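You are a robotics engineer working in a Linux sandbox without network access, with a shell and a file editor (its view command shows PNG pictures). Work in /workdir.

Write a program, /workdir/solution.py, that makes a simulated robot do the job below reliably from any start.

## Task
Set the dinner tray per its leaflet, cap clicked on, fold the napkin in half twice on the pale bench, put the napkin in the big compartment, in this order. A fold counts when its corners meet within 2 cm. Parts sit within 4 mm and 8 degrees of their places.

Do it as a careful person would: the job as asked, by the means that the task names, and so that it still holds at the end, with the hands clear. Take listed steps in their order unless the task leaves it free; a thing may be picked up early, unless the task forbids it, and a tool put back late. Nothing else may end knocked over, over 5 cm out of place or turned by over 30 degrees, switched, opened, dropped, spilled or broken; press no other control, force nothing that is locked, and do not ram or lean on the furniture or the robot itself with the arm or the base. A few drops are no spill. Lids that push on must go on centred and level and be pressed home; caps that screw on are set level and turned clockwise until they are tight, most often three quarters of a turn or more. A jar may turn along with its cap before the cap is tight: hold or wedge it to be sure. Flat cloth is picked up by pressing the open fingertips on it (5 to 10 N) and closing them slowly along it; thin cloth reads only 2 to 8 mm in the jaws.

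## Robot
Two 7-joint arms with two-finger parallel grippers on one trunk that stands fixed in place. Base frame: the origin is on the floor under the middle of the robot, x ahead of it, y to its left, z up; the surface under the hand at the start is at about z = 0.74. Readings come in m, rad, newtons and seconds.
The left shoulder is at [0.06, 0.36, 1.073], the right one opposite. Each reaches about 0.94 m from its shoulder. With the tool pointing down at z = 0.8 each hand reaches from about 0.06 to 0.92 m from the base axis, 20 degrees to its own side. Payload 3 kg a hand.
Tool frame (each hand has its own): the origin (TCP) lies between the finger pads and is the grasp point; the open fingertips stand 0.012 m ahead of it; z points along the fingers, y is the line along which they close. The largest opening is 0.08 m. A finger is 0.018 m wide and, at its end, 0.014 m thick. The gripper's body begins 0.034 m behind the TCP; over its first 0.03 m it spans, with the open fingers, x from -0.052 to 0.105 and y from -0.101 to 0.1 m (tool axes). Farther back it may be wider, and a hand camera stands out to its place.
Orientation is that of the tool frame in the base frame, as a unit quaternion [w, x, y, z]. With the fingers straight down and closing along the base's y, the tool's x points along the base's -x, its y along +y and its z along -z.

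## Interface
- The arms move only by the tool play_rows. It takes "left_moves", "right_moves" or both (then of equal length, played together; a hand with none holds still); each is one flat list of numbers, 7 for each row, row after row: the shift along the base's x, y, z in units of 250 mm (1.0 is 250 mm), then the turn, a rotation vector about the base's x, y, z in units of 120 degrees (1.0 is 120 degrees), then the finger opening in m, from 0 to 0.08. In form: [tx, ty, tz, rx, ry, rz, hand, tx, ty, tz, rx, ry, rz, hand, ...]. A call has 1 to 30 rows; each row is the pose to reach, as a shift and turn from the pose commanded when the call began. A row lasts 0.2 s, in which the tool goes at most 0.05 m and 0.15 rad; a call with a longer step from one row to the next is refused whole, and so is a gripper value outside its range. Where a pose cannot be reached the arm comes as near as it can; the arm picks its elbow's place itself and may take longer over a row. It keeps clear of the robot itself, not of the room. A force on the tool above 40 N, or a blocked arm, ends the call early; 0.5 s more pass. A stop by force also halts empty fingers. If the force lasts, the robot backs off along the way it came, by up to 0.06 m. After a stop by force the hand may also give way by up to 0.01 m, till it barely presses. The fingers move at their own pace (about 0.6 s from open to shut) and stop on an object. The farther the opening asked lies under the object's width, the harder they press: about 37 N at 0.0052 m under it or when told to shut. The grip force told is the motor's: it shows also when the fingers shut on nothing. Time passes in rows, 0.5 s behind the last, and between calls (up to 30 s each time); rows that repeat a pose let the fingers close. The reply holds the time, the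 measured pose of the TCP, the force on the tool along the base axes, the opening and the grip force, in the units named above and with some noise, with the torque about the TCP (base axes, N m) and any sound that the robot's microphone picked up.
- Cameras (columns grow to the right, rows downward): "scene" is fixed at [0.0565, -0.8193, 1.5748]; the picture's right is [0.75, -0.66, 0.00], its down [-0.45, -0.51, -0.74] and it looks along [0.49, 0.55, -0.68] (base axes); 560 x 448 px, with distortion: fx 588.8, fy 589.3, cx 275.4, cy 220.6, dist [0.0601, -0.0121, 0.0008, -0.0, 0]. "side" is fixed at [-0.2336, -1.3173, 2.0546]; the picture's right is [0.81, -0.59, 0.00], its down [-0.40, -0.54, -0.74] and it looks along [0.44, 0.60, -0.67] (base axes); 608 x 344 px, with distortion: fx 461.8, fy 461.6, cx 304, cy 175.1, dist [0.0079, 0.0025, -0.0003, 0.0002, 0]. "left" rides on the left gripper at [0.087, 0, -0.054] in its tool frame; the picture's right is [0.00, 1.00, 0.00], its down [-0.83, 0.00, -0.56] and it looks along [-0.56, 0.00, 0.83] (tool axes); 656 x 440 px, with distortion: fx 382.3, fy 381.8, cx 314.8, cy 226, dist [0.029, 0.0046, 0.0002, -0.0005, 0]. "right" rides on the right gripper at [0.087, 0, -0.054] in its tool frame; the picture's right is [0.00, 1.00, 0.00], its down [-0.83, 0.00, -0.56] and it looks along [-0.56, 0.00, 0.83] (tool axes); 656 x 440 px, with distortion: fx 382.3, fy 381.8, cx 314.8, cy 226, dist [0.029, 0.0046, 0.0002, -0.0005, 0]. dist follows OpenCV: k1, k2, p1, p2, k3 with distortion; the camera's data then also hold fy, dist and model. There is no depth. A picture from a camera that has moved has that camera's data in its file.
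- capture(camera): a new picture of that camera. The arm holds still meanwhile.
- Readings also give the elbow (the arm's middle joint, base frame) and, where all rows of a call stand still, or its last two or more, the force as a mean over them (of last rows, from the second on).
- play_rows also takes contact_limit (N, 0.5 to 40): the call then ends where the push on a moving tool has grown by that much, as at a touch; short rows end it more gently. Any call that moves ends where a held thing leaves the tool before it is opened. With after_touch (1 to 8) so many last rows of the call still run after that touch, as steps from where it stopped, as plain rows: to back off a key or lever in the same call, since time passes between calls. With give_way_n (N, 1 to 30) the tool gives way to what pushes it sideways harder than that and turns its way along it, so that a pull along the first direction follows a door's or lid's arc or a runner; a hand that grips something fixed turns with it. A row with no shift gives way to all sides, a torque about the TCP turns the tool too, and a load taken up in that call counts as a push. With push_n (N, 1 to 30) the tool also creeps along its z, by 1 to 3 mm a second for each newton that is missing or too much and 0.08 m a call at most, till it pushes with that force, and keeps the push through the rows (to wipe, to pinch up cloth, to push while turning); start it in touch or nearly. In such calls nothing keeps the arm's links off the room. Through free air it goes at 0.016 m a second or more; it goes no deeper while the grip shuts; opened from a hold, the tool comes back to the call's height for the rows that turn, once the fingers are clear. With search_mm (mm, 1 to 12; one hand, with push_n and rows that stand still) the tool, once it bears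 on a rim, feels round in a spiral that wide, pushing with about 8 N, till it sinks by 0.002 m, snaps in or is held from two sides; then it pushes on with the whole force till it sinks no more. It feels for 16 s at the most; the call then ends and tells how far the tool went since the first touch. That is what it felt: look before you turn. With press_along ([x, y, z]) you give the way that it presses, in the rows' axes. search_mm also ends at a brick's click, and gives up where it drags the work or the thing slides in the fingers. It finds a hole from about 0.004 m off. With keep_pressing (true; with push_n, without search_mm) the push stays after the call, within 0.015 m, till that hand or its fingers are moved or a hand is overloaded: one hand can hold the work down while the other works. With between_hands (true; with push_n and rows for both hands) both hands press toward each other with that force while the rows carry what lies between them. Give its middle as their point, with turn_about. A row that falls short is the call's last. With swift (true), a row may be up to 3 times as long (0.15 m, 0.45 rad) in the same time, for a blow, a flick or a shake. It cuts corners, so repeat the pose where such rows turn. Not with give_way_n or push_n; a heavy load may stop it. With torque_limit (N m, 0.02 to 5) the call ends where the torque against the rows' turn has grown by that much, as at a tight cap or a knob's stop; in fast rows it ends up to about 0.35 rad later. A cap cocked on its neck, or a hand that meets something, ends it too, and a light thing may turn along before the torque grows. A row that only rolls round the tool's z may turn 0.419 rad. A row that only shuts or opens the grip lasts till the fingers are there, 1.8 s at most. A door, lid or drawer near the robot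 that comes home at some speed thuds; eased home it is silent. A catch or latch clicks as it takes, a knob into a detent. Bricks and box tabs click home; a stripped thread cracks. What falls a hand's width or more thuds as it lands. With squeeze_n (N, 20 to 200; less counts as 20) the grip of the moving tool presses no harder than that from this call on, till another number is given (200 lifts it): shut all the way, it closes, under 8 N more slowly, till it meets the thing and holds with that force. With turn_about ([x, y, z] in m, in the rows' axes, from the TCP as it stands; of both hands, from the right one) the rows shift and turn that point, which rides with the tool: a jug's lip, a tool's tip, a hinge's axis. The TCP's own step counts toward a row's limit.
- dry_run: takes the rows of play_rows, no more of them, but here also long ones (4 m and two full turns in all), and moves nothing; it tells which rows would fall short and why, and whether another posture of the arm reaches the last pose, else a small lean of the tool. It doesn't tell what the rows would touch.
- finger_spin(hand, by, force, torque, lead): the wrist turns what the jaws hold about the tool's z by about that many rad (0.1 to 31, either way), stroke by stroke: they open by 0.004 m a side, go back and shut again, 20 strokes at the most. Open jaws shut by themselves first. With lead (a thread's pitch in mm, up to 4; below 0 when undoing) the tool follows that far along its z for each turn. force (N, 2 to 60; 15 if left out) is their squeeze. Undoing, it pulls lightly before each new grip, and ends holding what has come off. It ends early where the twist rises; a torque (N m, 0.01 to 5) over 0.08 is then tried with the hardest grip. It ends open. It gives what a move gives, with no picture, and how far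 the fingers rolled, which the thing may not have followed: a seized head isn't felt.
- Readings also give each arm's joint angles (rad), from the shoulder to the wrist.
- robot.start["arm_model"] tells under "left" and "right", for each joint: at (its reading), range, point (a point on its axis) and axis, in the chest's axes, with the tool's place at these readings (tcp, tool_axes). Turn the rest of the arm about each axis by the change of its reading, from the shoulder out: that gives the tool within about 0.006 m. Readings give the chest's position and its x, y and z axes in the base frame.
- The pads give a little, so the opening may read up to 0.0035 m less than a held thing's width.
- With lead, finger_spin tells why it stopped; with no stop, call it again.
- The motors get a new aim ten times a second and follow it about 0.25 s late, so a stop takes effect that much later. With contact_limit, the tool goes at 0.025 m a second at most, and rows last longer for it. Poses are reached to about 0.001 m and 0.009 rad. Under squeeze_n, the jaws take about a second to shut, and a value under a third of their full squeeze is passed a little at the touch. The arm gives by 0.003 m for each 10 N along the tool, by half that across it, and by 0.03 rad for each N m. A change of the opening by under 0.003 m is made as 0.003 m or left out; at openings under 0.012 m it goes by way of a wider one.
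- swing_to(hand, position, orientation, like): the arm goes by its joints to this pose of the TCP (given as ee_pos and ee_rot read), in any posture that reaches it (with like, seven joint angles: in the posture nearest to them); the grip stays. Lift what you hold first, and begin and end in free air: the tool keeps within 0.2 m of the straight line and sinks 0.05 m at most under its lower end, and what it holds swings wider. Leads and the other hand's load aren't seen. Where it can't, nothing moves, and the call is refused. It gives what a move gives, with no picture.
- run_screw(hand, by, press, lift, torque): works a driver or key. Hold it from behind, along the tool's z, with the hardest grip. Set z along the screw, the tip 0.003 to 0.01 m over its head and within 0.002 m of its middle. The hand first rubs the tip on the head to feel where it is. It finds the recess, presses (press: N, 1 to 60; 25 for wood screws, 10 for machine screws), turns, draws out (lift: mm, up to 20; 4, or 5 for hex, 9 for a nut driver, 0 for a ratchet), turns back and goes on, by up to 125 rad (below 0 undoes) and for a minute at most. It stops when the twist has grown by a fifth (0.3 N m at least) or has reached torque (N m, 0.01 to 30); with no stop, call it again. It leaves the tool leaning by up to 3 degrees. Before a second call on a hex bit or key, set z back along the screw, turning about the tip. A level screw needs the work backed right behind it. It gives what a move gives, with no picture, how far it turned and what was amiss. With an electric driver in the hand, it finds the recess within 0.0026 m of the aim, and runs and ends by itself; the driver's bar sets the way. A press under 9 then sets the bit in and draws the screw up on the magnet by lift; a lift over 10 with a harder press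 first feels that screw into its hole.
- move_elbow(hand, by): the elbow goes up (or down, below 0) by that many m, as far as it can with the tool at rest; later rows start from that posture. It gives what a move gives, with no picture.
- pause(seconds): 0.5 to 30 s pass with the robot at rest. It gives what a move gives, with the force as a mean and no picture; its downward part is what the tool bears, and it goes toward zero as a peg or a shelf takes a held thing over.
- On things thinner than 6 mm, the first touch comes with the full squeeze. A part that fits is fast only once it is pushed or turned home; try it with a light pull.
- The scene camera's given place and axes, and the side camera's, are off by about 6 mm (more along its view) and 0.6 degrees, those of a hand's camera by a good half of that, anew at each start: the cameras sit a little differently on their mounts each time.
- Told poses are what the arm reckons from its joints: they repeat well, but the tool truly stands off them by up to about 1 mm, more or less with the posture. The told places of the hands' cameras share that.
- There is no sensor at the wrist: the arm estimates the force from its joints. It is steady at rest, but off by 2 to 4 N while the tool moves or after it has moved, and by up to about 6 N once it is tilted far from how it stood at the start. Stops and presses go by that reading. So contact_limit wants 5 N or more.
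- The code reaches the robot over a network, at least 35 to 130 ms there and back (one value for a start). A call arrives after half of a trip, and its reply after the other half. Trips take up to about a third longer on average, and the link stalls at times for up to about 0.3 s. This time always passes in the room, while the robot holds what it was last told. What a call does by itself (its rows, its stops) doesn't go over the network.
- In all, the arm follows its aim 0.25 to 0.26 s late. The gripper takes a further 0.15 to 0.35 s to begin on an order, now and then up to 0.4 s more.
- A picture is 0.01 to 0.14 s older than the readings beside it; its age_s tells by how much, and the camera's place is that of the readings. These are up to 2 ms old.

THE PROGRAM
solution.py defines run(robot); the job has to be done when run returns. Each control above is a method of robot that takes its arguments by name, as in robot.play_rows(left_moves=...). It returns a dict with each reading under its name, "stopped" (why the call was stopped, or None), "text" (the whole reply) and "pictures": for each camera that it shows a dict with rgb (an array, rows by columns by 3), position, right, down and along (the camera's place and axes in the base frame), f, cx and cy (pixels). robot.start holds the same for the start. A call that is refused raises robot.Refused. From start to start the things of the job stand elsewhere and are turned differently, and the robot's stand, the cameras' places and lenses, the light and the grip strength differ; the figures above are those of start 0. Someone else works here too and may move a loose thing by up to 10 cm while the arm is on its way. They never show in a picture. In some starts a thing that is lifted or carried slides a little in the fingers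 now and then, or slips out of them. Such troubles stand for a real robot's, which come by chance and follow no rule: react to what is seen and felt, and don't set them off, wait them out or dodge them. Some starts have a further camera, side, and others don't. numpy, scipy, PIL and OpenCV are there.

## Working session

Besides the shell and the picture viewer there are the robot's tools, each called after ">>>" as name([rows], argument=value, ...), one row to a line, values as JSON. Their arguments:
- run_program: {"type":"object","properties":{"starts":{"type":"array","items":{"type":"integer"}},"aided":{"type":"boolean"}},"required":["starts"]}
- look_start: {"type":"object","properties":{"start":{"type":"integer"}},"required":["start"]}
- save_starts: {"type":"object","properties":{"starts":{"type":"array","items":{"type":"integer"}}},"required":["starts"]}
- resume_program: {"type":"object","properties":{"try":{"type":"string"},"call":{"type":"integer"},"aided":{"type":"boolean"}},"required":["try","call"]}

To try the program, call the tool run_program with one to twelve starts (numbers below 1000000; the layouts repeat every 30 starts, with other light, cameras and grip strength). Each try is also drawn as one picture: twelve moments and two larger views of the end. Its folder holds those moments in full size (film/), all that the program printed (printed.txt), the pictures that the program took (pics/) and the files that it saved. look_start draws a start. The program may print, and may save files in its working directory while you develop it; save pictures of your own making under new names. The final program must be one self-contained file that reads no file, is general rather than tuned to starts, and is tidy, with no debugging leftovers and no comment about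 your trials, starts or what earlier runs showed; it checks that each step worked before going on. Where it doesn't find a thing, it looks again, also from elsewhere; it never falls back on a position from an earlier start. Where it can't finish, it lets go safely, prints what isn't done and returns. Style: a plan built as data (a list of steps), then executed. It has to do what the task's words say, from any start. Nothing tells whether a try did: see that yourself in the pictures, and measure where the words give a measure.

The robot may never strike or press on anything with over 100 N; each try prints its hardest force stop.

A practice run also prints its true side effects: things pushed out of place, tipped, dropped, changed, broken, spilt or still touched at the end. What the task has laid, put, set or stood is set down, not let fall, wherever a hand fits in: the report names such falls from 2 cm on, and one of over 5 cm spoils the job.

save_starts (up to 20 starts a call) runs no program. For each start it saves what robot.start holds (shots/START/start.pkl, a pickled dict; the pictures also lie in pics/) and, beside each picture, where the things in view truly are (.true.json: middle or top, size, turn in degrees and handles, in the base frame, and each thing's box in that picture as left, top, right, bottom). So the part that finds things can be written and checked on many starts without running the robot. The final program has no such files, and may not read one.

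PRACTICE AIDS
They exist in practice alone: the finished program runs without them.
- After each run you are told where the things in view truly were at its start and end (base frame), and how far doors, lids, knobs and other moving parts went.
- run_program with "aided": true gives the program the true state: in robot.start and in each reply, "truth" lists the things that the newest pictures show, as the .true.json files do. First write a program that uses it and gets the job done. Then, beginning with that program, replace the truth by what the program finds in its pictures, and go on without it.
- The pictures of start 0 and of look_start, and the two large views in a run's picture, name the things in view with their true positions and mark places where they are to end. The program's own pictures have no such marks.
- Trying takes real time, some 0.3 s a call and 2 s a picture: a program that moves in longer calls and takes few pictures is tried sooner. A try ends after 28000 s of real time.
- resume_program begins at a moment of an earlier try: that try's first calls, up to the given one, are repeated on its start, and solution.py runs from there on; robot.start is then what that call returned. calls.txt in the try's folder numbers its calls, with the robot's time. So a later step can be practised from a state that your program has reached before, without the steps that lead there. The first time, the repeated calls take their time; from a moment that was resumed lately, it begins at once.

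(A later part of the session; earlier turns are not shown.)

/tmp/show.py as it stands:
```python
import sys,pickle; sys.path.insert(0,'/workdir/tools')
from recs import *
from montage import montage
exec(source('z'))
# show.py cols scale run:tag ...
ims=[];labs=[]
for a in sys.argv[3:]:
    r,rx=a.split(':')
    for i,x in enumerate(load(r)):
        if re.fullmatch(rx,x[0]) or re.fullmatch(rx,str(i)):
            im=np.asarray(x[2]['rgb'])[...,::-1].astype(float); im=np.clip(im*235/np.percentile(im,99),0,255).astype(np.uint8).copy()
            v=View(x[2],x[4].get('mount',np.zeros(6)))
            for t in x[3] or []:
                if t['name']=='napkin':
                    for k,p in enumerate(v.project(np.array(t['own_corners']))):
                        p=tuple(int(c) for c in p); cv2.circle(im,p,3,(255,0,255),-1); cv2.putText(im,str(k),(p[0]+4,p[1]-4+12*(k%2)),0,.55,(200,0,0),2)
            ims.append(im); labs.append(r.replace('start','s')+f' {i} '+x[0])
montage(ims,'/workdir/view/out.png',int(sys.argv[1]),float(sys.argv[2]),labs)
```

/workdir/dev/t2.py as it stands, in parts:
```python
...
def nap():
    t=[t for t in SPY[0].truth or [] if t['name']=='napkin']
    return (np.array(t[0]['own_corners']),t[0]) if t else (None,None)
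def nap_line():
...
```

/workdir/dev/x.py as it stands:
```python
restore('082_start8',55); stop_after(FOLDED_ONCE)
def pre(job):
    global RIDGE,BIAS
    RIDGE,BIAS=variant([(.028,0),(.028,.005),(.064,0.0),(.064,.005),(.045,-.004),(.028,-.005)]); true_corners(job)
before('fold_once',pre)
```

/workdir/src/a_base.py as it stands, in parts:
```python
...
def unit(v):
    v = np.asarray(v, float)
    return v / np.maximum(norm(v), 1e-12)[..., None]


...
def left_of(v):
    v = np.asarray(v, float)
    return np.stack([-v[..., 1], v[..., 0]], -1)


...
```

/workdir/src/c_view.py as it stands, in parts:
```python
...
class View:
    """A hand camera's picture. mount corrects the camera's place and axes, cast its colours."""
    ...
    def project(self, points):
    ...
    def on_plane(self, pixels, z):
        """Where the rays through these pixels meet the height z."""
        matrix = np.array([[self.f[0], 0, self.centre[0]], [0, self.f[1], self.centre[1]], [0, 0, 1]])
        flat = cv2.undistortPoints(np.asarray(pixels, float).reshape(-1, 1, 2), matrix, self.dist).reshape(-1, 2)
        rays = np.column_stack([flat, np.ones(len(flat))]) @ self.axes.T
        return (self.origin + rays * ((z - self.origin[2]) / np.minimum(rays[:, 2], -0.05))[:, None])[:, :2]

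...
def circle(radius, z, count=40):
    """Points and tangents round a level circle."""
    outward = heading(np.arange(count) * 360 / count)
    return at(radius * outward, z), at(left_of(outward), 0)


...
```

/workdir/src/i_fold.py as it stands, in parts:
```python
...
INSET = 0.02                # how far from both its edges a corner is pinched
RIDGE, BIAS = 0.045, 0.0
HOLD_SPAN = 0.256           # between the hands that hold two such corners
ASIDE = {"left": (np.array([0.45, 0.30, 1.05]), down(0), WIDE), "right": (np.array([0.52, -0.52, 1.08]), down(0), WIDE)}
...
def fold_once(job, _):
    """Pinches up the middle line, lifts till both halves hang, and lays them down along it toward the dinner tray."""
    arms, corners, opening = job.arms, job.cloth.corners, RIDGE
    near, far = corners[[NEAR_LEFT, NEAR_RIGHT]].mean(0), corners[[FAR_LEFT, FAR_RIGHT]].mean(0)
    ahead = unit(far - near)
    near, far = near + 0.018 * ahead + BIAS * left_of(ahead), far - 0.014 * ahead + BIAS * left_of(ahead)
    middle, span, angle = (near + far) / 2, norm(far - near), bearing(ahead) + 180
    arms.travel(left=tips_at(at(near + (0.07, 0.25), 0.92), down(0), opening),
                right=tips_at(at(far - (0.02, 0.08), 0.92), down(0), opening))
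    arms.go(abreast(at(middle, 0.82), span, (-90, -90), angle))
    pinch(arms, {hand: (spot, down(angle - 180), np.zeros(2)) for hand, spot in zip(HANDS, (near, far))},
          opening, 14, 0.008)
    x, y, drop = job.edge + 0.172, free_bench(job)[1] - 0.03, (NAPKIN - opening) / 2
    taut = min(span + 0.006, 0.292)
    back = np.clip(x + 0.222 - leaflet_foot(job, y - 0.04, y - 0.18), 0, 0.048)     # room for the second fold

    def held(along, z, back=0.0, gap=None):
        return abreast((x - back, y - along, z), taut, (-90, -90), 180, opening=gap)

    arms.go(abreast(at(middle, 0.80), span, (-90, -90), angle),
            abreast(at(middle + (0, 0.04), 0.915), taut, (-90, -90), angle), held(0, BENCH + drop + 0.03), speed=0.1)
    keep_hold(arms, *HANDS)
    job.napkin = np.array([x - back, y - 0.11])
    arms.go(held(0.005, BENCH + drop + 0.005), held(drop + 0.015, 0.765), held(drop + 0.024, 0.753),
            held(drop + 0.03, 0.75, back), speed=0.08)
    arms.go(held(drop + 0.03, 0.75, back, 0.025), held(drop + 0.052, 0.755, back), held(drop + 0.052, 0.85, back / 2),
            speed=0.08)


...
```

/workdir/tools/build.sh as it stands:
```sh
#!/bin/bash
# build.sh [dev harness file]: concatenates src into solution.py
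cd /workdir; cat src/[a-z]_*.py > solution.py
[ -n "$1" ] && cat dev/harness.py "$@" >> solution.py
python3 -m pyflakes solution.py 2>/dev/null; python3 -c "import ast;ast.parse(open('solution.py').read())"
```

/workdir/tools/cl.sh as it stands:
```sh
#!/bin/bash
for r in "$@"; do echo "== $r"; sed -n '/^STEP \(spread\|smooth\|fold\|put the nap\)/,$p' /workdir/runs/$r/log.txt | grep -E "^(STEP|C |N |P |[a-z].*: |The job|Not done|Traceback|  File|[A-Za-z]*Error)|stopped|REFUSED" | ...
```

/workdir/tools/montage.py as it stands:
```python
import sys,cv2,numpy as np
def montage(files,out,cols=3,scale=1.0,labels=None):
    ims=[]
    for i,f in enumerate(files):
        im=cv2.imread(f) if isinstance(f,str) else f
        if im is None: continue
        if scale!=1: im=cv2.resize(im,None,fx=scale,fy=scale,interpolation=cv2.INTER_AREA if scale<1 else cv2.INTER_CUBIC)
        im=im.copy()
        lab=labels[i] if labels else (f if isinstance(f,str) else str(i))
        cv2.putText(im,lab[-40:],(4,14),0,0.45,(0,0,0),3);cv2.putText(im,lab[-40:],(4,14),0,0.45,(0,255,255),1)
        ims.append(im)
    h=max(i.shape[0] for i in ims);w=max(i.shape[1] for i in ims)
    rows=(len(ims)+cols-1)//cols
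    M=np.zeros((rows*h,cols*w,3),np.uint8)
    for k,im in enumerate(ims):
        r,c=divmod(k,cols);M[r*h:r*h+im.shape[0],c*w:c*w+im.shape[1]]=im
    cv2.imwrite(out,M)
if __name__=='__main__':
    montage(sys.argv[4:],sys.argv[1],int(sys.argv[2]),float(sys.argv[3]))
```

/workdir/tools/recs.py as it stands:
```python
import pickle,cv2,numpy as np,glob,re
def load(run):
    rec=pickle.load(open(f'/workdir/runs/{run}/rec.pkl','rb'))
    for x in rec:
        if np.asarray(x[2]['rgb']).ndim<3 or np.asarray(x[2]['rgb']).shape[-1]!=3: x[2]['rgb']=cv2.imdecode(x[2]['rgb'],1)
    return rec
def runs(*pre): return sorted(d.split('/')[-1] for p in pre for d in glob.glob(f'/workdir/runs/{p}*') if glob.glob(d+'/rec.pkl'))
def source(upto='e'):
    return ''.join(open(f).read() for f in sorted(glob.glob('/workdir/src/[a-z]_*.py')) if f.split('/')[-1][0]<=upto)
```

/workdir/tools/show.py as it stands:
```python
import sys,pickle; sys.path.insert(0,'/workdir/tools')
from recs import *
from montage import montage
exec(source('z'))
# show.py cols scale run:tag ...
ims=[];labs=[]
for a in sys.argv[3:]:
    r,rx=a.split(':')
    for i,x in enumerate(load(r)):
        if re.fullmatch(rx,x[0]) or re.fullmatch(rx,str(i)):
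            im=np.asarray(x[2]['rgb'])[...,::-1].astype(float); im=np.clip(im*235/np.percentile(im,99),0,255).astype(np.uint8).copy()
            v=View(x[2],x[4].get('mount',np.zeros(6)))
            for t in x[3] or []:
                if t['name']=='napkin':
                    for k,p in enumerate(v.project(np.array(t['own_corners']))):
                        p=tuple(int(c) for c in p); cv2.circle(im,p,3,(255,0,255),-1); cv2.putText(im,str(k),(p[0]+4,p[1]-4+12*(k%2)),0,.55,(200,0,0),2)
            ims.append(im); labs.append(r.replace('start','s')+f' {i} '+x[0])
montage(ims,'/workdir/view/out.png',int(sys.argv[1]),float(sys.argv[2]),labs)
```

>>> resume_program(try="082_start8", call=55, aided=true)

```text
start 8: the program ran to its end; ended at 149 s after 14 calls; force stops 0; side effects: none; picture: runs/087_start8/film.png
truly, at the start (base frame, m): tea cup middle [0.448, 0.187, 0.78], turned -91.0 degrees; dipping dish middle [0.447, 0.105, 0.757], turned -91.0 degrees; vinegar flask middle [0.447, 0.029, 0.779], turned -91.0 degrees; tea cup lid middle [0.526, 0.146, 0.758], turned -91.0 degrees; walnut chopstick middle [0.358, 0.108, 0.759], turned -91.0 degrees; walnut chopstick middle [0.392, 0.108, 0.759], turned -91.0 degrees; flask cap middle [0.525, 0.056, 0.754], turned -91.0 degrees; napkin middle [0.672, 0.265, 0.757], its own corners [[0.613, 0.327, 0.741], [0.594, 0.187, 0.741], [0.751, 0.199, 0.741], [0.734, 0.344, 0.741]], 25% lying open; pale bench top [0.696, -0.25, 0.74], turned -90.0 degrees; big compartment top [0.576, -0.525, 0.745], turned -90.0 degrees; grey prep tray middle [0.45, 0.107, 0.748], turned -91.0 degrees; dinner tray leaflet middle [0.857, -0.216, 0.873], turned -100.0 degrees; bamboo peg middle [0.509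, 0.525, 0.791], turned -90.0 degrees; bamboo peg middle [0.465, 0.525, 0.791], turned -90.0 degrees; bamboo peg middle [0.553, 0.525, 0.791], turned -90.0 degrees; bamboo peg middle [0.597, 0.525, 0.791], turned -90.0 degrees
truly, at the end (base frame, m): tea cup middle [0.448, 0.187, 0.78], turned -91.0 degrees; dipping dish middle [0.447, 0.105, 0.757], turned -91.0 degrees; vinegar flask middle [0.447, 0.029, 0.779], turned -91.0 degrees; tea cup lid middle [0.526, 0.146, 0.758], turned -91.0 degrees; walnut chopstick middle [0.358, 0.108, 0.759], turned -91.0 degrees; walnut chopstick middle [0.392, 0.108, 0.759], turned -91.0 degrees; flask cap middle [0.525, 0.056, 0.754], turned -91.0 degrees; napkin middle [0.472, -0.146, 0.742], its own corners [[0.303, -0.069, 0.741], [0.312, -0.074, 0.741], [0.627, -0.072, 0.741], [0.622, -0.065, 0.742]], 52% lying open; pale bench top [0.696, -0.25, 0.74], turned -90.0 degrees; big compartment top [0.576, -0.525, 0.745], turned -90.0 degrees; bamboo peg middle [0.465, 0.525, 0.791], turned -90.0 degrees; bamboo peg middle [0.509, 0.525, 0.791], turned -90.0 degrees; bamboo peg middle [0.553, 0.525, 0.791], turned -90.0 degrees; grey prep tray middle [0.45, 0.107, 0.748], turned -91.0 degrees; bamboo peg middle [0.597, 0.525, 0.791], turned -90.0 degrees; bamboo peg middle [0.465, 0.57, 0.791], turned -90.0 degrees
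```

```bash
cd /workdir; for r in runs/08[3-7]_start8; do grep -E "^(V|P|N|fold|Trace)" $r/log.txt | cut -c1-170; done
```

```text
V 0 (0.028, 0)
fold the napkin in half: the fingers did not get hold of the napkin
N [[298,-69,741],[311,-378,741],[624,-368,741],[612,-69,741]] open 0.96 d01 309 d23 299 d03 314 d12 313 d02 442 d13 431
N [[298,-69,741],[311,-378,741],[624,-368,741],[612,-69,741]] open 0.96 d01 309 d23 299 d03 314 d12 313 d02 442 d13 431
Not done: fold the napkin in half
V 1 (0.028, 0.005)
fold the napkin in half: the fingers did not get hold of the napkin
N [[291,-71,740],[307,-380,741],[625,-363,741],[604,-64,741]] open 0.97 d01 309 d23 300 d03 313 d12 318 d02 444 d13 434
N [[291,-71,740],[307,-380,741],[625,-363,741],[604,-64,741]] open 0.97 d01 309 d23 300 d03 313 d12 318 d02 444 d13 434
Not done: fold the napkin in half
V 2 (0.064, 0.0)
P [('left', 0.0018, 43.0), ('right', 0.0023, 13.3)]
N [[304,-74,741],[315,-79,741],[631,-58,741],[619,-72,742]] open 0.54 d01 12 d23 18 d03 315 d12 317 d02 327 d13 304
V 3 (0.064, 0.005)
P [('left', 0.0021, 37.3), ('right', 0.0113, 38.4)]
N [[305,-75,743],[316,-82,741],[631,-91,741],[622,-69,745]] open 0.49 d01 13 d23 24 d03 317 d12 315 d02 326 d13 306
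V 4 (0.045, -0.004)
P [('left', 0.0018, 43.4), ('right', 0.0018, 41.5)]
N [[303,-69,741],[312,-74,741],[627,-72,741],[622,-65,742]] open 0.52 d01 10 d23 9 d03 319 d12 315 d02 324 d13 310
```

```bash
cd /workdir
python3 - <<'EOF'
p='/workdir/src/i_fold.py'; s=open(p).read()
s=s.replace("job.cloth.corners, RIDGE","job.cloth.corners, 0.045").replace("RIDGE, BIAS = 0.045, 0.0\n","")
s=s.replace("near + 0.018 * ahead + BIAS * left_of(ahead), far - 0.014 * ahead + BIAS * left_of(ahead)","near + 0.018 * ahead, far - 0.014 * ahead")
open(p,'w').write(s)
EOF
cat > tools/sum.py <<'EOF'
import sys,re,glob
for pre in sys.argv[1:]:
  for d in sorted(glob.glob(f'/workdir/runs/{pre}*/log.txt'),key=lambda d:int(d.split('start')[-1].split('/')[0])):
    out=[]; step=''; last=None; C=''
    L=open(d).read().split('\n')
    def flush():
        if last and step.startswith('check'):
            g=dict(re.findall(r'(d\d\d|open) ([\d.]+)',last)); s=step[6:]
            if s in('spread','smooth'): out.append(f"{s[:2]} {g['open']}/{C}")
            elif s=='fold_once': out.append(f"F1 {g['d01']},{g['d23']}")
            else: out.append(f"{'F2' if s=='fold_twice' else 'END' if s=='stowed' else s} {g['d01']},{g['d23']}|{g['d03']},{g['d12']}|{g['d02']},{g['d13']}")
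    for l in L:
        if l.startswith('STEP'): flush(); step=l.split(' call')[0].split()[-1]; last=None
        elif l.startswith('N [['): last=l
        elif l.startswith('C ') and len(l.split())>3: C=l.split()[3][1:4]
        elif l.startswith('V '): out.append(l)
        elif l.startswith('P '): pass
        elif re.match(r'[a-z].*: |Not done|[A-Za-z]*Error',l): flush(); last=None; out.append('!'+(step+':'+l.split(': ',1)[-1])[:70])
    flush()
    print(d.split('/')[-2].replace('start','s'),'; '.join(out))
EOF
echo 'preset(7)' > dev/x.py; tools/build.sh dev/t2.py dev/t3.py dev/x.py; python3 tools/sum.py 081 082
```

```text
081_s94 sp 0.94/.89; sm 1.0/.94; F1 33,24; F2 34,15|39,18|31,9; END 41,20|25,37|17,17
082_s4 sp 0.96/.89; sm 1.0/.94; F1 31,20
082_s5 sp 0.89/.84; sm 0.99/.93; F1 11,10
082_s7 sp 0.94/.88; sm 1.0/.94; F1 18,15
082_s8 sp 0.95/.89; sm 0.99/.94; F1 14,15
```

>>> run_program(starts=[9,10,13,14,2,12], aided=true)

```text
start 9: the program ran to its end; ended at 159 s after 71 calls; force stops 0; side effects: none; picture: runs/088_start9/film.png
truly, at the start (base frame, m): tea cup middle [0.429, 0.186, 0.78], turned -89.0 degrees; dipping dish middle [0.43, 0.104, 0.757], turned -89.0 degrees; vinegar flask middle [0.431, 0.028, 0.779], turned -89.0 degrees; tea cup lid middle [0.507, 0.147, 0.758], turned -89.0 degrees; walnut chopstick middle [0.341, 0.105, 0.759], turned -89.0 degrees; walnut chopstick middle [0.375, 0.105, 0.759], turned -89.0 degrees; flask cap middle [0.508, 0.057, 0.754], turned -89.0 degrees; napkin middle [0.672, 0.265, 0.757], its own corners [[0.613, 0.327, 0.741], [0.594, 0.187, 0.741], [0.751, 0.199, 0.741], [0.734, 0.344, 0.741]], 25% lying open; pale bench top [0.696, -0.25, 0.74], turned -90.0 degrees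; big compartment top [0.576, -0.525, 0.745], turned -90.0 degrees; dinner tray leaflet middle [0.87, -0.243, 0.873], turned -84.0 degrees; bamboo peg middle [0.597, 0.525, 0.791], turned -90.0 degrees; bamboo peg middle [0.553, 0.525, 0.791], turned -90.0 degrees; dinner tray middle [0.521, -0.525, 0.748], turned -90.0 degrees; bamboo peg middle [0.509, 0.525, 0.791], turned -90.0 degrees; chopstick cup middle [0.686, 0.548, 0.79], turned -90.0 degrees
truly, at the end (base frame, m): tea cup middle [0.429, 0.186, 0.78], turned -89.0 degrees; dipping dish middle [0.43, 0.104, 0.757], turned -89.0 degrees; vinegar flask middle [0.431, 0.028, 0.779], turned -89.0 degrees; tea cup lid middle [0.507, 0.147, 0.758], turned -89.0 degrees; walnut chopstick middle [0.341, 0.105, 0.759], turned -89.0 degrees; walnut chopstick middle [0.375, 0.105, 0.759], turned -89.0 degrees; flask cap middle [0.508, 0.057, 0.754], turned -89.0 degrees; napkin middle [0.469, -0.152, 0.743], its own corners [[0.295, -0.087, 0.74], [0.35, -0.094, 0.741], [0.633, -0.079, 0.741], [0.612, -0.073, 0.742]], 52% lying open; pale bench top [0.696, -0.25, 0.74], turned -90.0 degrees; big compartment top [0.576, -0.525, 0.745], turned -90.0 degrees; dinner tray leaflet middle [0.87, -0.243, 0.873], turned -84.0 degrees; dinner tray middle [0.521, -0.525, 0.748], turned -90.0 degrees; grey prep tray middle [0.433, 0.106, 0.748], turned -89.0 degrees

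start 10: the program ran to its end; ended at 214 s after 94 calls; force stops 0; side effects: none; picture: runs/088_start10/film.png
truly, at the start (base frame, m): tea cup middle [0.456, 0.187, 0.78], turned -95.0 degrees; dipping dish middle [0.448, 0.105, 0.757], turned -95.0 degrees; vinegar flask middle [0.441, 0.03, 0.779], turned -95.0 degrees; tea cup lid middle [0.53, 0.14, 0.758], turned -95.0 degrees; walnut chopstick middle [0.36, 0.116, 0.759], turned -95.0 degrees; walnut chopstick middle [0.394, 0.112, 0.759], turned -95.0 degrees; flask cap middle [0.521, 0.05, 0.754], turned -95.0 degrees; napkin middle [0.672, 0.265, 0.757], its own corners [[0.613, 0.327, 0.741], [0.594, 0.187, 0.741], [0.751, 0.199, 0.741], [0.734, 0.344, 0.741]], 25% lying open; pale bench top [0.696, -0.25, 0.74], turned -90.0 degrees; big compartment top [0.576, -0.525, 0.745], turned -90.0 degrees; grey prep tray middle [0.451, 0.107, 0.748], turned -95.0 degrees; bamboo peg middle [0.597, 0.525, 0.791], turned -90.0 degrees; bamboo peg middle [0.553, 0.525, 0.791], turned -90.0 degrees; bamboo peg middle [0.509, 0.525, 0.791], turned -90.0 degrees; dinner tray middle [0.521, -0.525, 0.748], turned -90.0 degrees; bamboo peg middle [0.465, 0.525, 0.791], turned -90.0 degrees
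truly, at the end (base frame, m): tea cup middle [0.456, 0.187, 0.78], turned -95.0 degrees; dipping dish middle [0.448, 0.105, 0.757], turned -95.0 degrees; vinegar flask middle [0.441, 0.03, 0.779], turned -95.0 degrees; tea cup lid middle [0.53, 0.14, 0.758], turned -95.0 degrees; walnut chopstick middle [0.36, 0.116, 0.759], turned -95.0 degrees; walnut chopstick middle [0.394, 0.112, 0.759], turned -95.0 degrees; flask cap middle [0.521, 0.05, 0.754], turned -95.0 degrees; napkin middle [0.577, -0.525, 0.751], its own corners [[0.514, -0.438, 0.753], [0.519, -0.445, 0.746], [0.5, -0.45, 0.751], [0.497, -0.45, 0.751]], 26% lying open; pale bench top [0.696, -0.25, 0.74], turned -90.0 degrees; big compartment top [0.576, -0.525, 0.745], turned -90.0 degrees; dinner tray middle [0.521, -0.525, 0.748], turned -90.0 degrees; dinner tray leaflet middle [0.864, -0.34, 0.873], turned -99.0 degrees; bamboo peg middle [0.465, 0.525, 0.791], turned -90.0 degrees; bamboo peg middle [0.509, 0.525, 0.791], turned -90.0 degrees; bamboo peg middle [0.553, 0.525, 0.791], turned -90.0 degrees; grey prep tray middle [0.451, 0.107, 0.748], turned -95.0 degrees

start 13: the program ran to its end; ended at 210 s after 95 calls; force stops 0; side effects: none; picture: runs/088_start13/film.png
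truly, at the start (base frame, m): tea cup middle [0.452, 0.189, 0.78], turned -95.0 degrees; dipping dish middle [0.445, 0.107, 0.757], turned -95.0 degrees; vinegar flask middle [0.438, 0.031, 0.779], turned -95.0 degrees; tea cup lid middle [0.526, 0.142, 0.758], turned -95.0 degrees; walnut chopstick middle [0.356, 0.117, 0.759], turned -95.0 degrees; walnut chopstick middle [0.39, 0.114, 0.759], turned -95.0 degrees; flask cap middle [0.518, 0.052, 0.754], turned -95.0 degrees; napkin middle [0.672, 0.264, 0.757], its own corners [[0.613, 0.327, 0.741], [0.594, 0.187, 0.741], [0.751, 0.198, 0.741], [0.734, 0.344, 0.741]], 25% lying open; pale bench top [0.696, -0.25, 0.74], turned -90.0 degrees; big compartment top [0.576, -0.525, 0.745], turned -90.0 degrees; grey prep tray middle [0.448, 0.109, 0.748], turned -95.0 degrees; dinner tray leaflet middle [0.849, -0.197, 0.873], turned -102.0 degrees; bamboo peg middle [0.509, 0.525, 0.791], turned -90.0 degrees; bamboo peg middle [0.465, 0.525, 0.791], turned -90.0 degrees; bamboo peg middle [0.553, 0.525, 0.791], turned -90.0 degrees; bamboo peg middle [0.597, 0.525, 0.791], turned -90.0 degrees
truly, at the end (base frame, m): tea cup middle [0.452, 0.189, 0.78], turned -95.0 degrees; dipping dish middle [0.445, 0.107, 0.757], turned -95.0 degrees; vinegar flask middle [0.438, 0.031, 0.779], turned -95.0 degrees; tea cup lid middle [0.526, 0.142, 0.758], turned -95.0 degrees; walnut chopstick middle [0.356, 0.117, 0.759], turned -95.0 degrees; walnut chopstick middle [0.39, 0.114, 0.759], turned -95.0 degrees; flask cap middle [0.518, 0.052, 0.754], turned -95.0 degrees; napkin middle [0.571, -0.529, 0.751], its own corners [[0.498, -0.451, 0.746], [0.502, -0.46, 0.746], [0.484, -0.462, 0.752], [0.481, -0.462, 0.752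]], 27% lying open; pale bench top [0.696, -0.25, 0.74], turned -90.0 degrees; big compartment top [0.576, -0.525, 0.745], turned -90.0 degrees; dinner tray middle [0.521, -0.525, 0.748], turned -90.0 degrees; bamboo peg middle [0.465, 0.525, 0.791], turned -90.0 degrees; bamboo peg middle [0.509, 0.525, 0.791], turned -90.0 degrees; bamboo peg middle [0.553, 0.525, 0.791], turned -90.0 degrees; grey prep tray middle [0.448, 0.109, 0.748], turned -95.0 degrees; bamboo peg middle [0.597, 0.525, 0.791], turned -90.0 degrees

start 14: the program ran to its end; ended at 232 s after 97 calls; force stops 0; side effects: none; picture: runs/088_start14/film.png
truly, at the start (base frame, m): tea cup middle [0.455, 0.173, 0.78], turned -91.0 degrees; dipping dish middle [0.453, 0.091, 0.757], turned -91.0 degrees; vinegar flask middle [0.451, 0.015, 0.779], turned -91.0 degrees; tea cup lid middle [0.532, 0.131, 0.758], turned -91.0 degrees; walnut chopstick middle [0.364, 0.095, 0.759], turned -91.0 degrees; walnut chopstick middle [0.398, 0.094, 0.759], turned -91.0 degrees; flask cap middle [0.53, 0.041, 0.754], turned -91.0 degrees; napkin middle [0.672, 0.265, 0.757], its own corners [[0.613, 0.327, 0.741], [0.594, 0.187, 0.741], [0.751, 0.199, 0.741], [0.734, 0.344, 0.741]], 25% lying open; pale bench top [0.696, -0.25, 0.74], turned -90.0 degrees; big compartment top [0.576, -0.525, 0.745], turned -90.0 degrees; grey prep tray middle [0.456, 0.093, 0.748], turned -91.0 degrees; bamboo peg middle [0.553, 0.525, 0.791], turned -90.0 degrees; bamboo peg middle [0.597, 0.525, 0.791], turned -90.0 degrees; bamboo peg middle [0.509, 0.525, 0.791], turned -90.0 degrees; bamboo peg middle [0.465, 0.525, 0.791], turned -90.0 degrees; dinner tray leaflet middle [0.82, -0.353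, 0.873], turned -93.0 degrees
truly, at the end (base frame, m): tea cup middle [0.455, 0.173, 0.78], turned -91.0 degrees; dipping dish middle [0.453, 0.091, 0.757], turned -91.0 degrees; vinegar flask middle [0.398, -0.005, 0.763], turned -78.0 degrees; tea cup lid middle [0.532, 0.131, 0.758], turned -91.0 degrees; walnut chopstick middle [0.335, 0.097, 0.755], turned -132.0 degrees; walnut chopstick middle [0.382, 0.086, 0.759], turned -113.0 degrees; flask cap middle [0.53, 0.041, 0.754], turned -91.0 degrees; napkin middle [0.576, -0.516, 0.749], its own corners [[0.524, -0.418, 0.747], [0.528, -0.423, 0.746], [0.515, -0.431, 0.755], [0.51, -0.426, 0.752]], 28% lying open; pale bench top [0.696, -0.25, 0.74], turned -90.0 degrees; big compartment top [0.576, -0.525, 0.745], turned -90.0 degrees; dinner tray middle [0.521, -0.525, 0.748], turned -90.0 degrees; dinner tray leaflet middle [0.82, -0.353, 0.873], turned -93.0 degrees; bamboo peg middle [0.465, 0.525, 0.791], turned -90.0 degrees; bamboo peg middle [0.509, 0.525, 0.791], turned -90.0 degrees; grey prep tray middle [0.456, 0.093, 0.748], turned -91.0 degrees; bamboo peg middle [0.465, 0.57, 0.791], turned -90.0 degrees

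start 2: the program ran to its end; ended at 222 s after 97 calls; force stops 0; side effects: none; picture: runs/088_start2/film.png
truly, at the start (base frame, m): tea cup middle [0.449, 0.182, 0.78], turned -95.0 degrees; dipping dish middle [0.442, 0.1, 0.757], turned -95.0 degrees; vinegar flask middle [0.435, 0.024, 0.779], turned -95.0 degrees; tea cup lid middle [0.523, 0.135, 0.758], turned -95.0 degrees; walnut chopstick middle [0.353, 0.109, 0.759], turned -95.0 degrees; walnut chopstick middle [0.387, 0.107, 0.759], turned -95.0 degrees; flask cap middle [0.515, 0.045, 0.754], turned -95.0 degrees; napkin middle [0.672, 0.264, 0.757], its own corners [[0.613, 0.327, 0.741], [0.594, 0.187, 0.741], [0.751, 0.198, 0.741], [0.734, 0.344, 0.741]], 25% lying open; pale bench top [0.696, -0.25, 0.74], turned -90.0 degrees; big compartment top [0.576, -0.525, 0.745], turned -90.0 degrees; dinner tray leaflet middle [0.768, -0.142, 0.873], turned -82.0 degrees; grey prep tray middle [0.445, 0.102, 0.748], turned -95.0 degrees; bamboo peg middle [0.509, 0.525, 0.791], turned -90.0 degrees; bamboo peg middle [0.553, 0.525, 0.791], turned -90.0 degrees; bamboo peg middle [0.465, 0.525, 0.791], turned -90.0 degrees; bamboo peg middle [0.597, 0.525, 0.791], turned -90.0 degrees
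truly, at the end (base frame, m): tea cup middle [0.449, 0.182, 0.78], turned -95.0 degrees; dipping dish middle [0.442, 0.1, 0.757], turned -95.0 degrees; vinegar flask middle [0.38, 0.004, 0.763], turned -83.0 degrees; tea cup lid middle [0.523, 0.135, 0.758], turned -95.0 degrees; walnut chopstick middle [0.362, 0.104, 0.759], turned -108.0 degrees; walnut chopstick middle [0.384, 0.1, 0.774], turned -113.0 degrees; flask cap middle [0.515, 0.045, 0.754], turned -95.0 degrees; napkin middle [0.573, -0.533, 0.75], its own corners [[0.489, -0.462, 0.746], [0.498, -0.473, 0.746], [0.488, -0.468, 0.752], [0.485, -0.464, 0.752]], 27% lying open; pale bench top [0.696, -0.25, 0.74], turned -90.0 degrees; big compartment top [0.576, -0.525, 0.745], turned -90.0 degrees; dinner tray middle [0.521, -0.525, 0.748], turned -90.0 degrees; bamboo peg middle [0.465, 0.525, 0.791], turned -90.0 degrees; bamboo peg middle [0.509, 0.525, 0.791], turned -90.0 degrees; bamboo peg middle [0.553, 0.525, 0.791], turned -90.0 degrees; grey prep tray middle [0.445, 0.102, 0.748], turned -95.0 degrees; bamboo peg middle [0.597, 0.525, 0.791], turned -90.0 degrees

start 12: the program ran to its end; ended at 219 s after 95 calls; force stops 0; side effects: none; picture: runs/088_start12/film.png
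truly, at the start (base frame, m): tea cup middle [0.441, 0.177, 0.78], turned -93.0 degrees; dipping dish middle [0.438, 0.095, 0.757], turned -93.0 degrees; vinegar flask middle [0.434, 0.019, 0.779], turned -93.0 degrees; tea cup lid middle [0.517, 0.133, 0.758], turned -93.0 degrees; walnut chopstick middle [0.349, 0.101, 0.759], turned -93.0 degrees; walnut chopstick middle [0.383, 0.1, 0.759], turned -93.0 degrees; flask cap middle [0.513, 0.044, 0.754], turned -93.0 degrees; napkin middle [0.672, 0.265, 0.757], its own corners [[0.613, 0.327, 0.741], [0.594, 0.187, 0.741], [0.751, 0.199, 0.741], [0.734, 0.344, 0.741]], 25% lying open; pale bench top [0.696, -0.25, 0.74], turned -90.0 degrees; big compartment top [0.576, -0.525, 0.745], turned -90.0 degrees; grey prep tray middle [0.441, 0.097, 0.748], turned -93.0 degrees; dinner tray leaflet middle [0.748, -0.129, 0.873], turned -89.0 degrees; bamboo peg middle [0.597, 0.525, 0.791], turned -90.0 degrees; bamboo peg middle [0.553, 0.525, 0.791], turned -90.0 degrees; bamboo peg middle [0.509, 0.525, 0.791], turned -90.0 degrees; bamboo peg middle [0.465, 0.525, 0.791], turned -90.0 degrees
truly, at the end (base frame, m): tea cup middle [0.441, 0.177, 0.78], turned -93.0 degrees; dipping dish middle [0.437, 0.095, 0.757], turned -93.0 degrees; vinegar flask middle [0.396, 0.018, 0.779], turned -102.0 degrees; tea cup lid middle [0.517, 0.133, 0.758], turned -93.0 degrees; walnut chopstick middle [0.349, 0.101, 0.759], turned -93.0 degrees; walnut chopstick middle [0.38, 0.1, 0.759], turned -95.0 degrees; flask cap middle [0.513, 0.044, 0.754], turned -93.0 degrees; napkin middle [0.588, -0.532, 0.753], its own corners [[0.508, -0.452, 0.746], [0.507, -0.481, 0.745], [0.527, -0.46, 0.753], [0.505, -0.461, 0.758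]], 26% lying open; pale bench top [0.696, -0.25, 0.74], turned -90.0 degrees; big compartment top [0.576, -0.525, 0.745], turned -90.0 degrees; dinner tray middle [0.521, -0.525, 0.748], turned -90.0 degrees; grey prep tray middle [0.441, 0.097, 0.748], turned -93.0 degrees; bamboo peg middle [0.465, 0.57, 0.791], turned -90.0 degrees; peg block middle [0.531, 0.548, 0.749], turned -90.0 degrees; dinner tray leaflet middle [0.75, -0.129, 0.873], turned -89.0 degrees; chopstick cup middle [0.686, 0.548, 0.79], turned -90.0 degrees
```

```bash
cd /workdir; python3 tools/sum.py 088
```

```text
088_s2 sp 0.92/.86; sm 0.97/.92; F1 17,10; F2 16,4|9,17|9,20; END 14,5|7,13|9,17
088_s9 sp 0.94/.88; sm 0.98/.91; !check_fold_once:it found no way there; nothing moved; !check_fold_once:fold the napkin in half; fold it in half again; put th
088_s10 sp 0.93/.87; sm 1.0/.93; F1 15,6; F2 11,6|17,18|17,21; END 11,3|21,20|19,23
088_s12 sp 0.9/.85; sm 0.98/.92; F1 38,12; F2 33,18|14,28|17,30; END 29,23|15,30|22,24
088_s13 sp 0.95/.89; sm 1.0/.94; F1 11,6; F2 11,11|17,17|13,22; END 10,3|21,19|19,22
088_s14 sp 0.92/.87; sm 0.99/.92; F1 11,10; F2 10,9|16,19|19,20; END 6,8|17,18|18,19
```

```bash
cd /workdir; for s in 9 12; do tools/cl.sh 088_start$s | sed -n '/^C overlook/,$p' | grep -v "^STEP\|^C g" | head -20 | cut -c1-150; done; grep -h LOOK runs/088_start9/log.txt | tail -6 | tr '\n' ';'; python3 tools/show.py 4 0.55 "088_start9:1[2-9]" "088_start12:1[2-6]"
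```

```text
C overlook False 0.881 [[333,-53],[337,-333],[626,-370],[625,-47]] [280,292,322,292]
N [[335,-47,741],[350,-332,761],[633,-369,741],[623,-48,741]] open 0.94 d01 286 d23 321 d03 288 d12 286 d02 439 d13 394
C overlook True 0.880 [[333,-54],[336,-333],[633,-369],[625,-48]] [279,299,321,292]
N [[335,-47,741],[350,-332,761],[633,-369,741],[623,-48,741]] open 0.94 d01 286 d23 321 d03 288 d12 286 d02 439 d13 394
C overlook True 0.917 [[298,-53],[309,-347],[607,-375],[606,-54]] [294,299,320,308]
N [[292,-50,741],[325,-340,750],[606,-375,741],[604,-55,741]] open 0.98 d01 292 d23 320 d03 312 d12 283 d02 452 d13 399
P [('left',0.0021,24.6),('right',0.0021,24.7)]
  REFUSED swing_to it found no way there; nothing moved
fold the napkin in half: it found no way there; nothing moved
Not done: fold the napkin in half; fold it in half again; put the napkin in the big compartment
C overlook True 0.852 [[332,-56],[334,-356],[628,-352],[622,-28]] [300,294,324,290]
N [[341,-50,741],[337,-347,756],[613,-344,741],[621,-27,741]] open 0.9 d01 297 d23 317 d03 281 d12 276 d02 401 d13 428
C overlook True 0.929 [[297,-59],[302,-375],[622,-357],[597,-35]] [316,321,323,301]
N [[304,-55,741],[302,-367,749],[621,-354,741],[596,-35,742]] open 0.98 d01 312 d23 320 d03 293 d12 319 d02 436 d13 444
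  #62 play_rows {'push_n': 14,'press_along': [0,0,-1]} t=140.6 | l[14] [0.318,-0.2171,0.754] F[1.0,0.0,2.4] o=0.0061 g=0.2 | r[14] [0.5984,-0.196,0.75
P [('left',0.0021,20.8),('right',0.0021,17.9)]
C overlook True 0.434 [[297,-101],[298,-257],[596,-247],[580,-88]] [155,298,159,284]
N [[286,-102,715],[292,-139,718],[578,-100,741],[579,-88,742]] open 0.5 d01 38 d23 12 d03 295 d12 290 d02 293 d13 292
N [[286,-102,715],[292,-139,718],[578,-100,741],[579,-88,742]] open 0.5 d01 38 d23 12 d03 295 d12 290 d02 293 d13 292
C left sees [ 0.5744 -0.0883]
P [('left',0.0057,7.4),('right',0.004,10.3)]
N [[412,-72,741],[407,-105,741],[492,-106,833],[492,-100,833]] open 0.27 d01 33 d23 6 d03 125 d12 125 d02 127 d13 125
C left sees [ 0.4088 -0.0738]
C overlook True 0.257 [[401,-77],[389,-233],[539,-245],[565,-81]] [156,151,166,164]
N [[411,-72,741],[407,-105,740],[422,-83,747],[405,-78,752]] open 0.28 d01 33 d23 18 d03 14 d12 28 d02 17 d13 30
P [('right',0.0032,21.1)]
C overlook True 0.231 [[504,-456],[515,-613],[655,-598],[667,-454]] [158,141,145,163]
N [[508,-452,746],[507,-481,745],[527,-460,753],[505,-461,758]] open 0.26 d01 29 d23 23 d03 15 d12 30 d02 22 d13 24
The job is done.
LOOK 9 look_down_on right;LOOK 10 see_napkin left;LOOK 11 take_edge left;LOOK 12 see_napkin right;LOOK 13 see_napkin right;LOOK 14 see_napkin right;
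```

View /workdir/view/out.png

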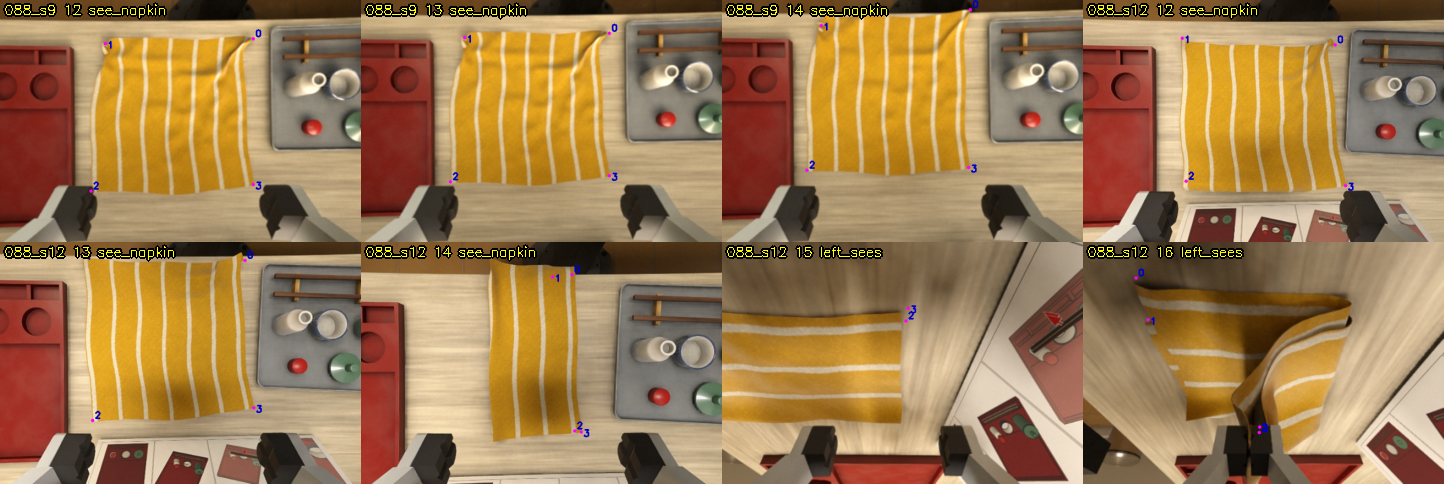

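```bash
cd /workdir; cat > tools/zoom.py <<'EOF'
import sys; sys.path.insert(0,'/workdir/tools')
from recs import *
from montage import montage
exec(source('z'))
# zoom.py cols half(mm) scale corner(s) run:regex ...   (top view round true corners)
cols,half,sc=int(sys.argv[1]),float(sys.argv[2])/1000,float(sys.argv[3]); ims=[];labs=[]
for a in sys.argv[5:]:
    r,rx=a.split(':')
    for i,x in enumerate(load(r)):
        if not(re.fullmatch(rx,x[0]) or re.fullmatch(rx,str(i))): continue
        t=[t for t in x[3] or [] if t['name']=='napkin']
        if not t: continue
        C=np.array(t[0]['own_corners']); v=View(x[2],x[4].get('mount',np.zeros(6)))
        im0=np.asarray(x[2]['rgb'])[...,::-1].astype(float); im0=np.clip(im0*235/np.percentile(im0,99),0,255).astype(np.uint8)
        for k in sys.argv[4]:
            m=C.mean(0)[:2] if k=='m' else C[int(k),:2]+0.4*half*unit(np.array(t[0]['centre'][:2])-C[int(k),:2])
            s=np.arange(half,-half,-0.001/sc); X,Y=np.meshgrid(m[0]+s,m[1]+s,indexing='ij')
            uv=v.project(np.stack([X,Y,0*X+.743],-1)).astype(np.float32); im=cv2.remap(im0,uv[...,0],uv[...,1],cv2.INTER_CUBIC)
            for j,c in enumerate(C):
                p=v.on_plane(v.project(c),.743)[0]; q=(int((m[1]+half-p[1])*1000*sc),int((m[0]+half-p[0])*1000*sc))
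                cv2.circle(im,q,2,[(255,0,0),(0,0,255),(0,140,0),(255,0,255)][j],-1)
            ims.append(im); labs.append(r.replace('start','s')+f' {i} c{k}')
montage(ims,'/workdir/view/out.png',cols,1.0,labs)
EOF
python3 tools/zoom.py 6 55 2 10 "088_start9:1[34]" "088_start10:1[234]" "088_start14:1[23]" "088_start2:1[23]"; grep -h "LOOK 1[1-5]" runs/088_start{10,14,2}/log.txt | tr '\n' ';'
```

```text
LOOK 11 take_edge left;LOOK 12 see_napkin right;LOOK 13 see_napkin right;LOOK 14 see_napkin right;LOOK 15 left_sees left;LOOK 11 take_edge left;LOOK 12 see_napkin right;LOOK 13 see_napkin right;LOOK 14 see_napkin right;LOOK 15 see_napkin right;LOOK 11 take_edge left;LOOK 12 see_napkin right;LOOK 13 see_napkin right;LOOK 14 see_napkin right;LOOK 15 see_napkin right;
```

View /workdir/view/out.png

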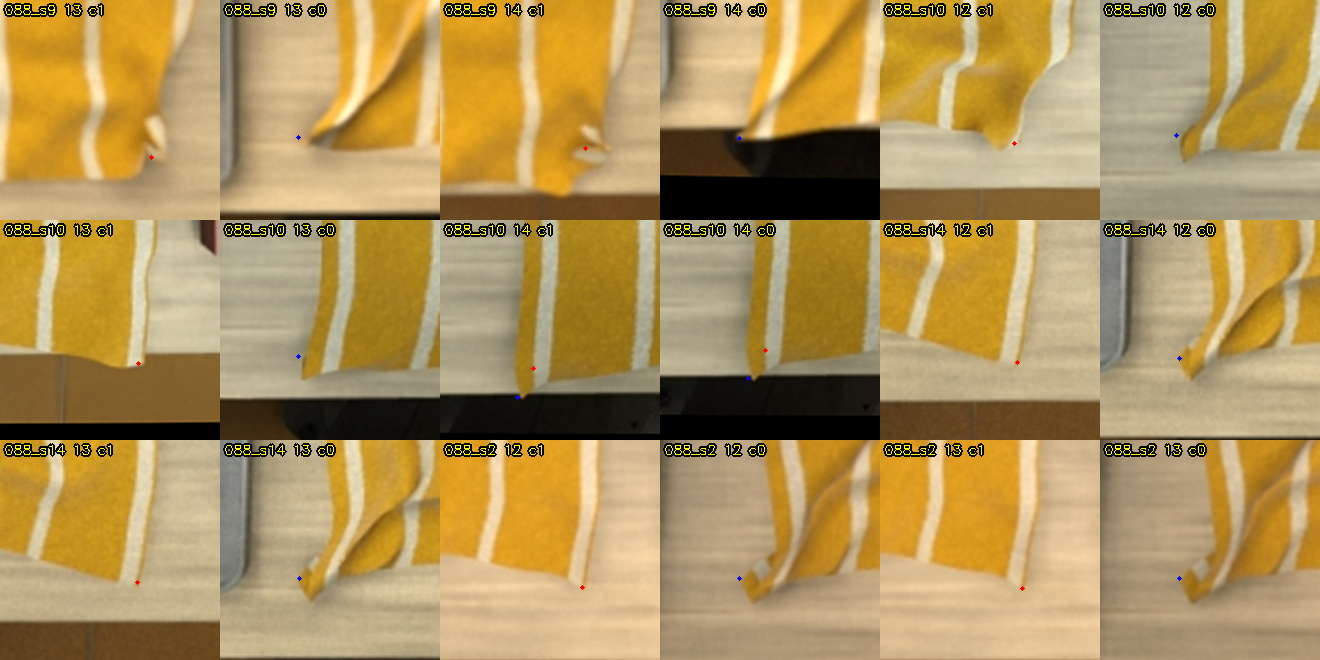

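```bash
cd /workdir; python3 tools/zoom.py 3 110 2 m "088_start9:1[01]" "088_start10:11"; for r in 081_start94 082_start{4,5,7,8} 088_start{2,9,10,12,13,14}; do echo -n "$r "; grep -A1 -m1 "^C spread" runs/$r/log.txt | head -1 | cut -d' ' -f5-12 | tr '\n' ' '; grep "push_n': 12" runs/$r/log.txt | head -2 | sed 's/.*t=[0-9.]* | //; s/F\[.*\] //' | cut -c1-60 | tr '\n' ' '; echo; done
```

```text
081_start94 [[590, 336], [593, 189], [750, 195], [763, 341]] r[17] [0.6147, 0.2108, 0.7534] o=0.002 g=35.8 l[17] [0.5788, 0.3197, 0.7543] o=0.002 g=36.6 
082_start4 [[586, 336], [589, 186], [750, 194], [761, 343]] r[17] [0.6102, 0.2074, 0.7534] o=0.0018 g=43.0 l[17] [0.5709, 0.3197, 0.754] o=0.0018 g=43.1 
082_start5 [[590, 338], [592, 191], [751, 199], [763, 345]] r[17] [0.6142, 0.2128, 0.7538] o=0.0021 g=36.2 l[17] [0.5701, 0.325, 0.7541] o=0.0018 g=36.0 
082_start7 [[591, 331], [595, 188], [749, 194], [760, 335]] r[17] [0.6167, 0.2096, 0.7538] o=0.0054 g=0.0 || stopped in  l[17] [0.5849, 0.3145, 0.7543] o=0.0021 g=39.8 
082_start8 [[592, 330], [595, 187], [751, 193], [761, 333]] r[17] [0.617, 0.2091, 0.7528] o=0.0018 g=42.8 l[17] [0.5909, 0.3037, 0.7542] o=0.0021 g=42.5 
088_start2 [[584, 329], [587, 183], [745, 191], [753, 335]] r[17] [0.6097, 0.2047, 0.754] o=0.0052 g=7.0 l[17] [0.5747, 0.3268, 0.7537] o=0.0044 g=4.7 
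088_start9 [[592, 328], [595, 183], [753, 191], [766, 333]] r[17] [0.6165, 0.2052, 0.7536] o=0.0087 g=22.9 l[17] [0.5571, 0.3014, 0.7544] o=0.0057 g=2.7 
088_start10 [[584, 335], [589, 187], [747, 195], [757, 341]] r[17] [0.6109, 0.208, 0.7536] o=0.0019 g=27.1 l[17] [0.5605, 0.3018, 0.7536] o=0.0037 g=5.6 
088_start12 [[586, 324], [589, 181], [741, 188], [752, 327]] r[17] [0.6116, 0.2026, 0.754] o=0.0032 g=4.9 l[17] [0.565, 0.318, 0.7541] o=0.0025 g=3.8 
088_start13 [[588, 330], [591, 185], [748, 191], [758, 333]] r[17] [0.6135, 0.2052, 0.7539] o=0.0088 g=24.8 l[17] [0.5835, 0.3107, 0.7542] o=0.0021 g=41.8 
088_start14 [[593, 329], [597, 185], [752, 193], [762, 336]] r[17] [0.6188, 0.2069, 0.7536] o=0.0076 g=4.4 l[17] [0.5783, 0.3262, 0.754] o=0.0058 g=3.3 
```

View /workdir/view/out.png

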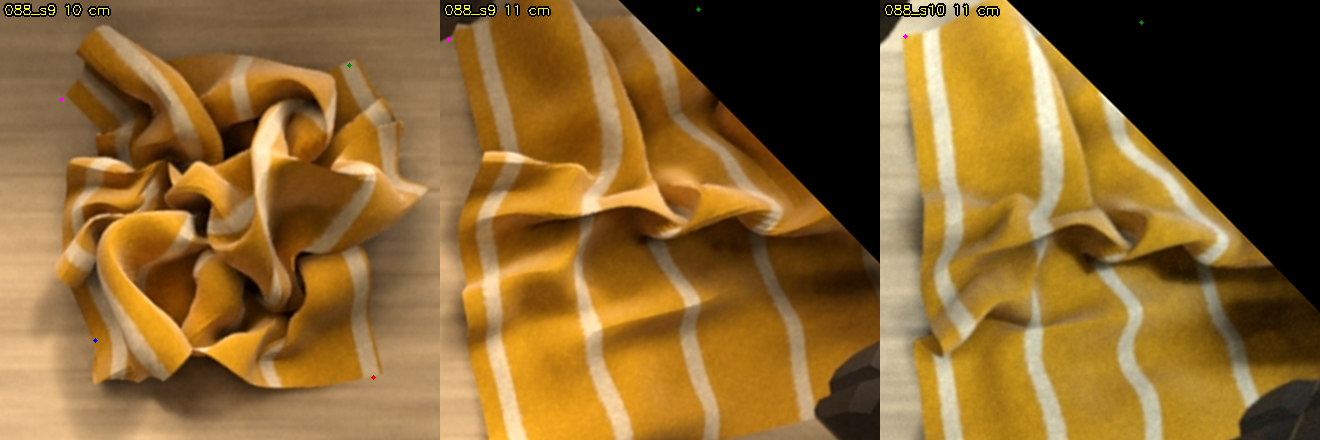

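```bash
cd /workdir; python3 tools/zoom.py 6 55 2 0 $(for r in 081_start94 082_start{4,5,7,8} 088_start{2,9,10,12,13,14}; do echo -n "$r:take_edge "; done);  for r in 081_start94 082_start{4,5,7,8} 088_start{2,9,10,12,13,14}; do grep -A2 -m1 "take_edge" runs/$r/log.txt | tail -1 | cut -c1-45; done | tr '\n' ' '; sed -n 1,89p src/a_base.py | grep -A12 "^def down\|^def looking_at"
```

```text
N [[569,337,741],[584,69,777],[771,210,741],[ N [[564,338,741],[592,69,771],[770,208,741],[ N [[560,338,741],[594,62,776],[771,206,741],[ N [[574,334,741],[587,66,770],[778,215,741],[ N [[580,323,741],[584,55,792],[782,213,741],[ N [[572,347,741],[596,60,779],[775,209,741],[ N [[540,324,741],[599,57,776],[775,213,741],[ N [[553,319,741],[593,62,767],[770,206,741],[ N [[558,342,741],[605,53,783],[776,216,741],[ N [[575,332,741],[594,51,765],[766,197,741],[ N [[565,345,741],[585,58,785],[773,212,741],[ def down(yaw=0.0, pitch=0.0):
    """Fingers down. At yaw 0 the camera is on the robot's side; pitch leans the fingertips toward it."""
    return Rotation.from_euler("yz", [pitch, yaw], degrees=True) * FINGERS_DOWN


def tips_at(point, rotation, opening=None):
    """The waypoint that brings the fingertips to a point."""
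    return np.asarray(point, float) - rotation.apply([0, 0, TIP]), rotation, opening


def looking_at(xy, height, yaw=0.0, pitch=34.0, opening=WIDE):
    """The waypoint from which a hand's camera, this high over the bench, has a spot in its middle."""
    rotation = down(yaw, pitch)
    sight = rotation.apply(SIGHT)
    return at(xy, BENCH) + sight * height / sight[2] - rotation.apply(CAMERA), rotation, opening
```

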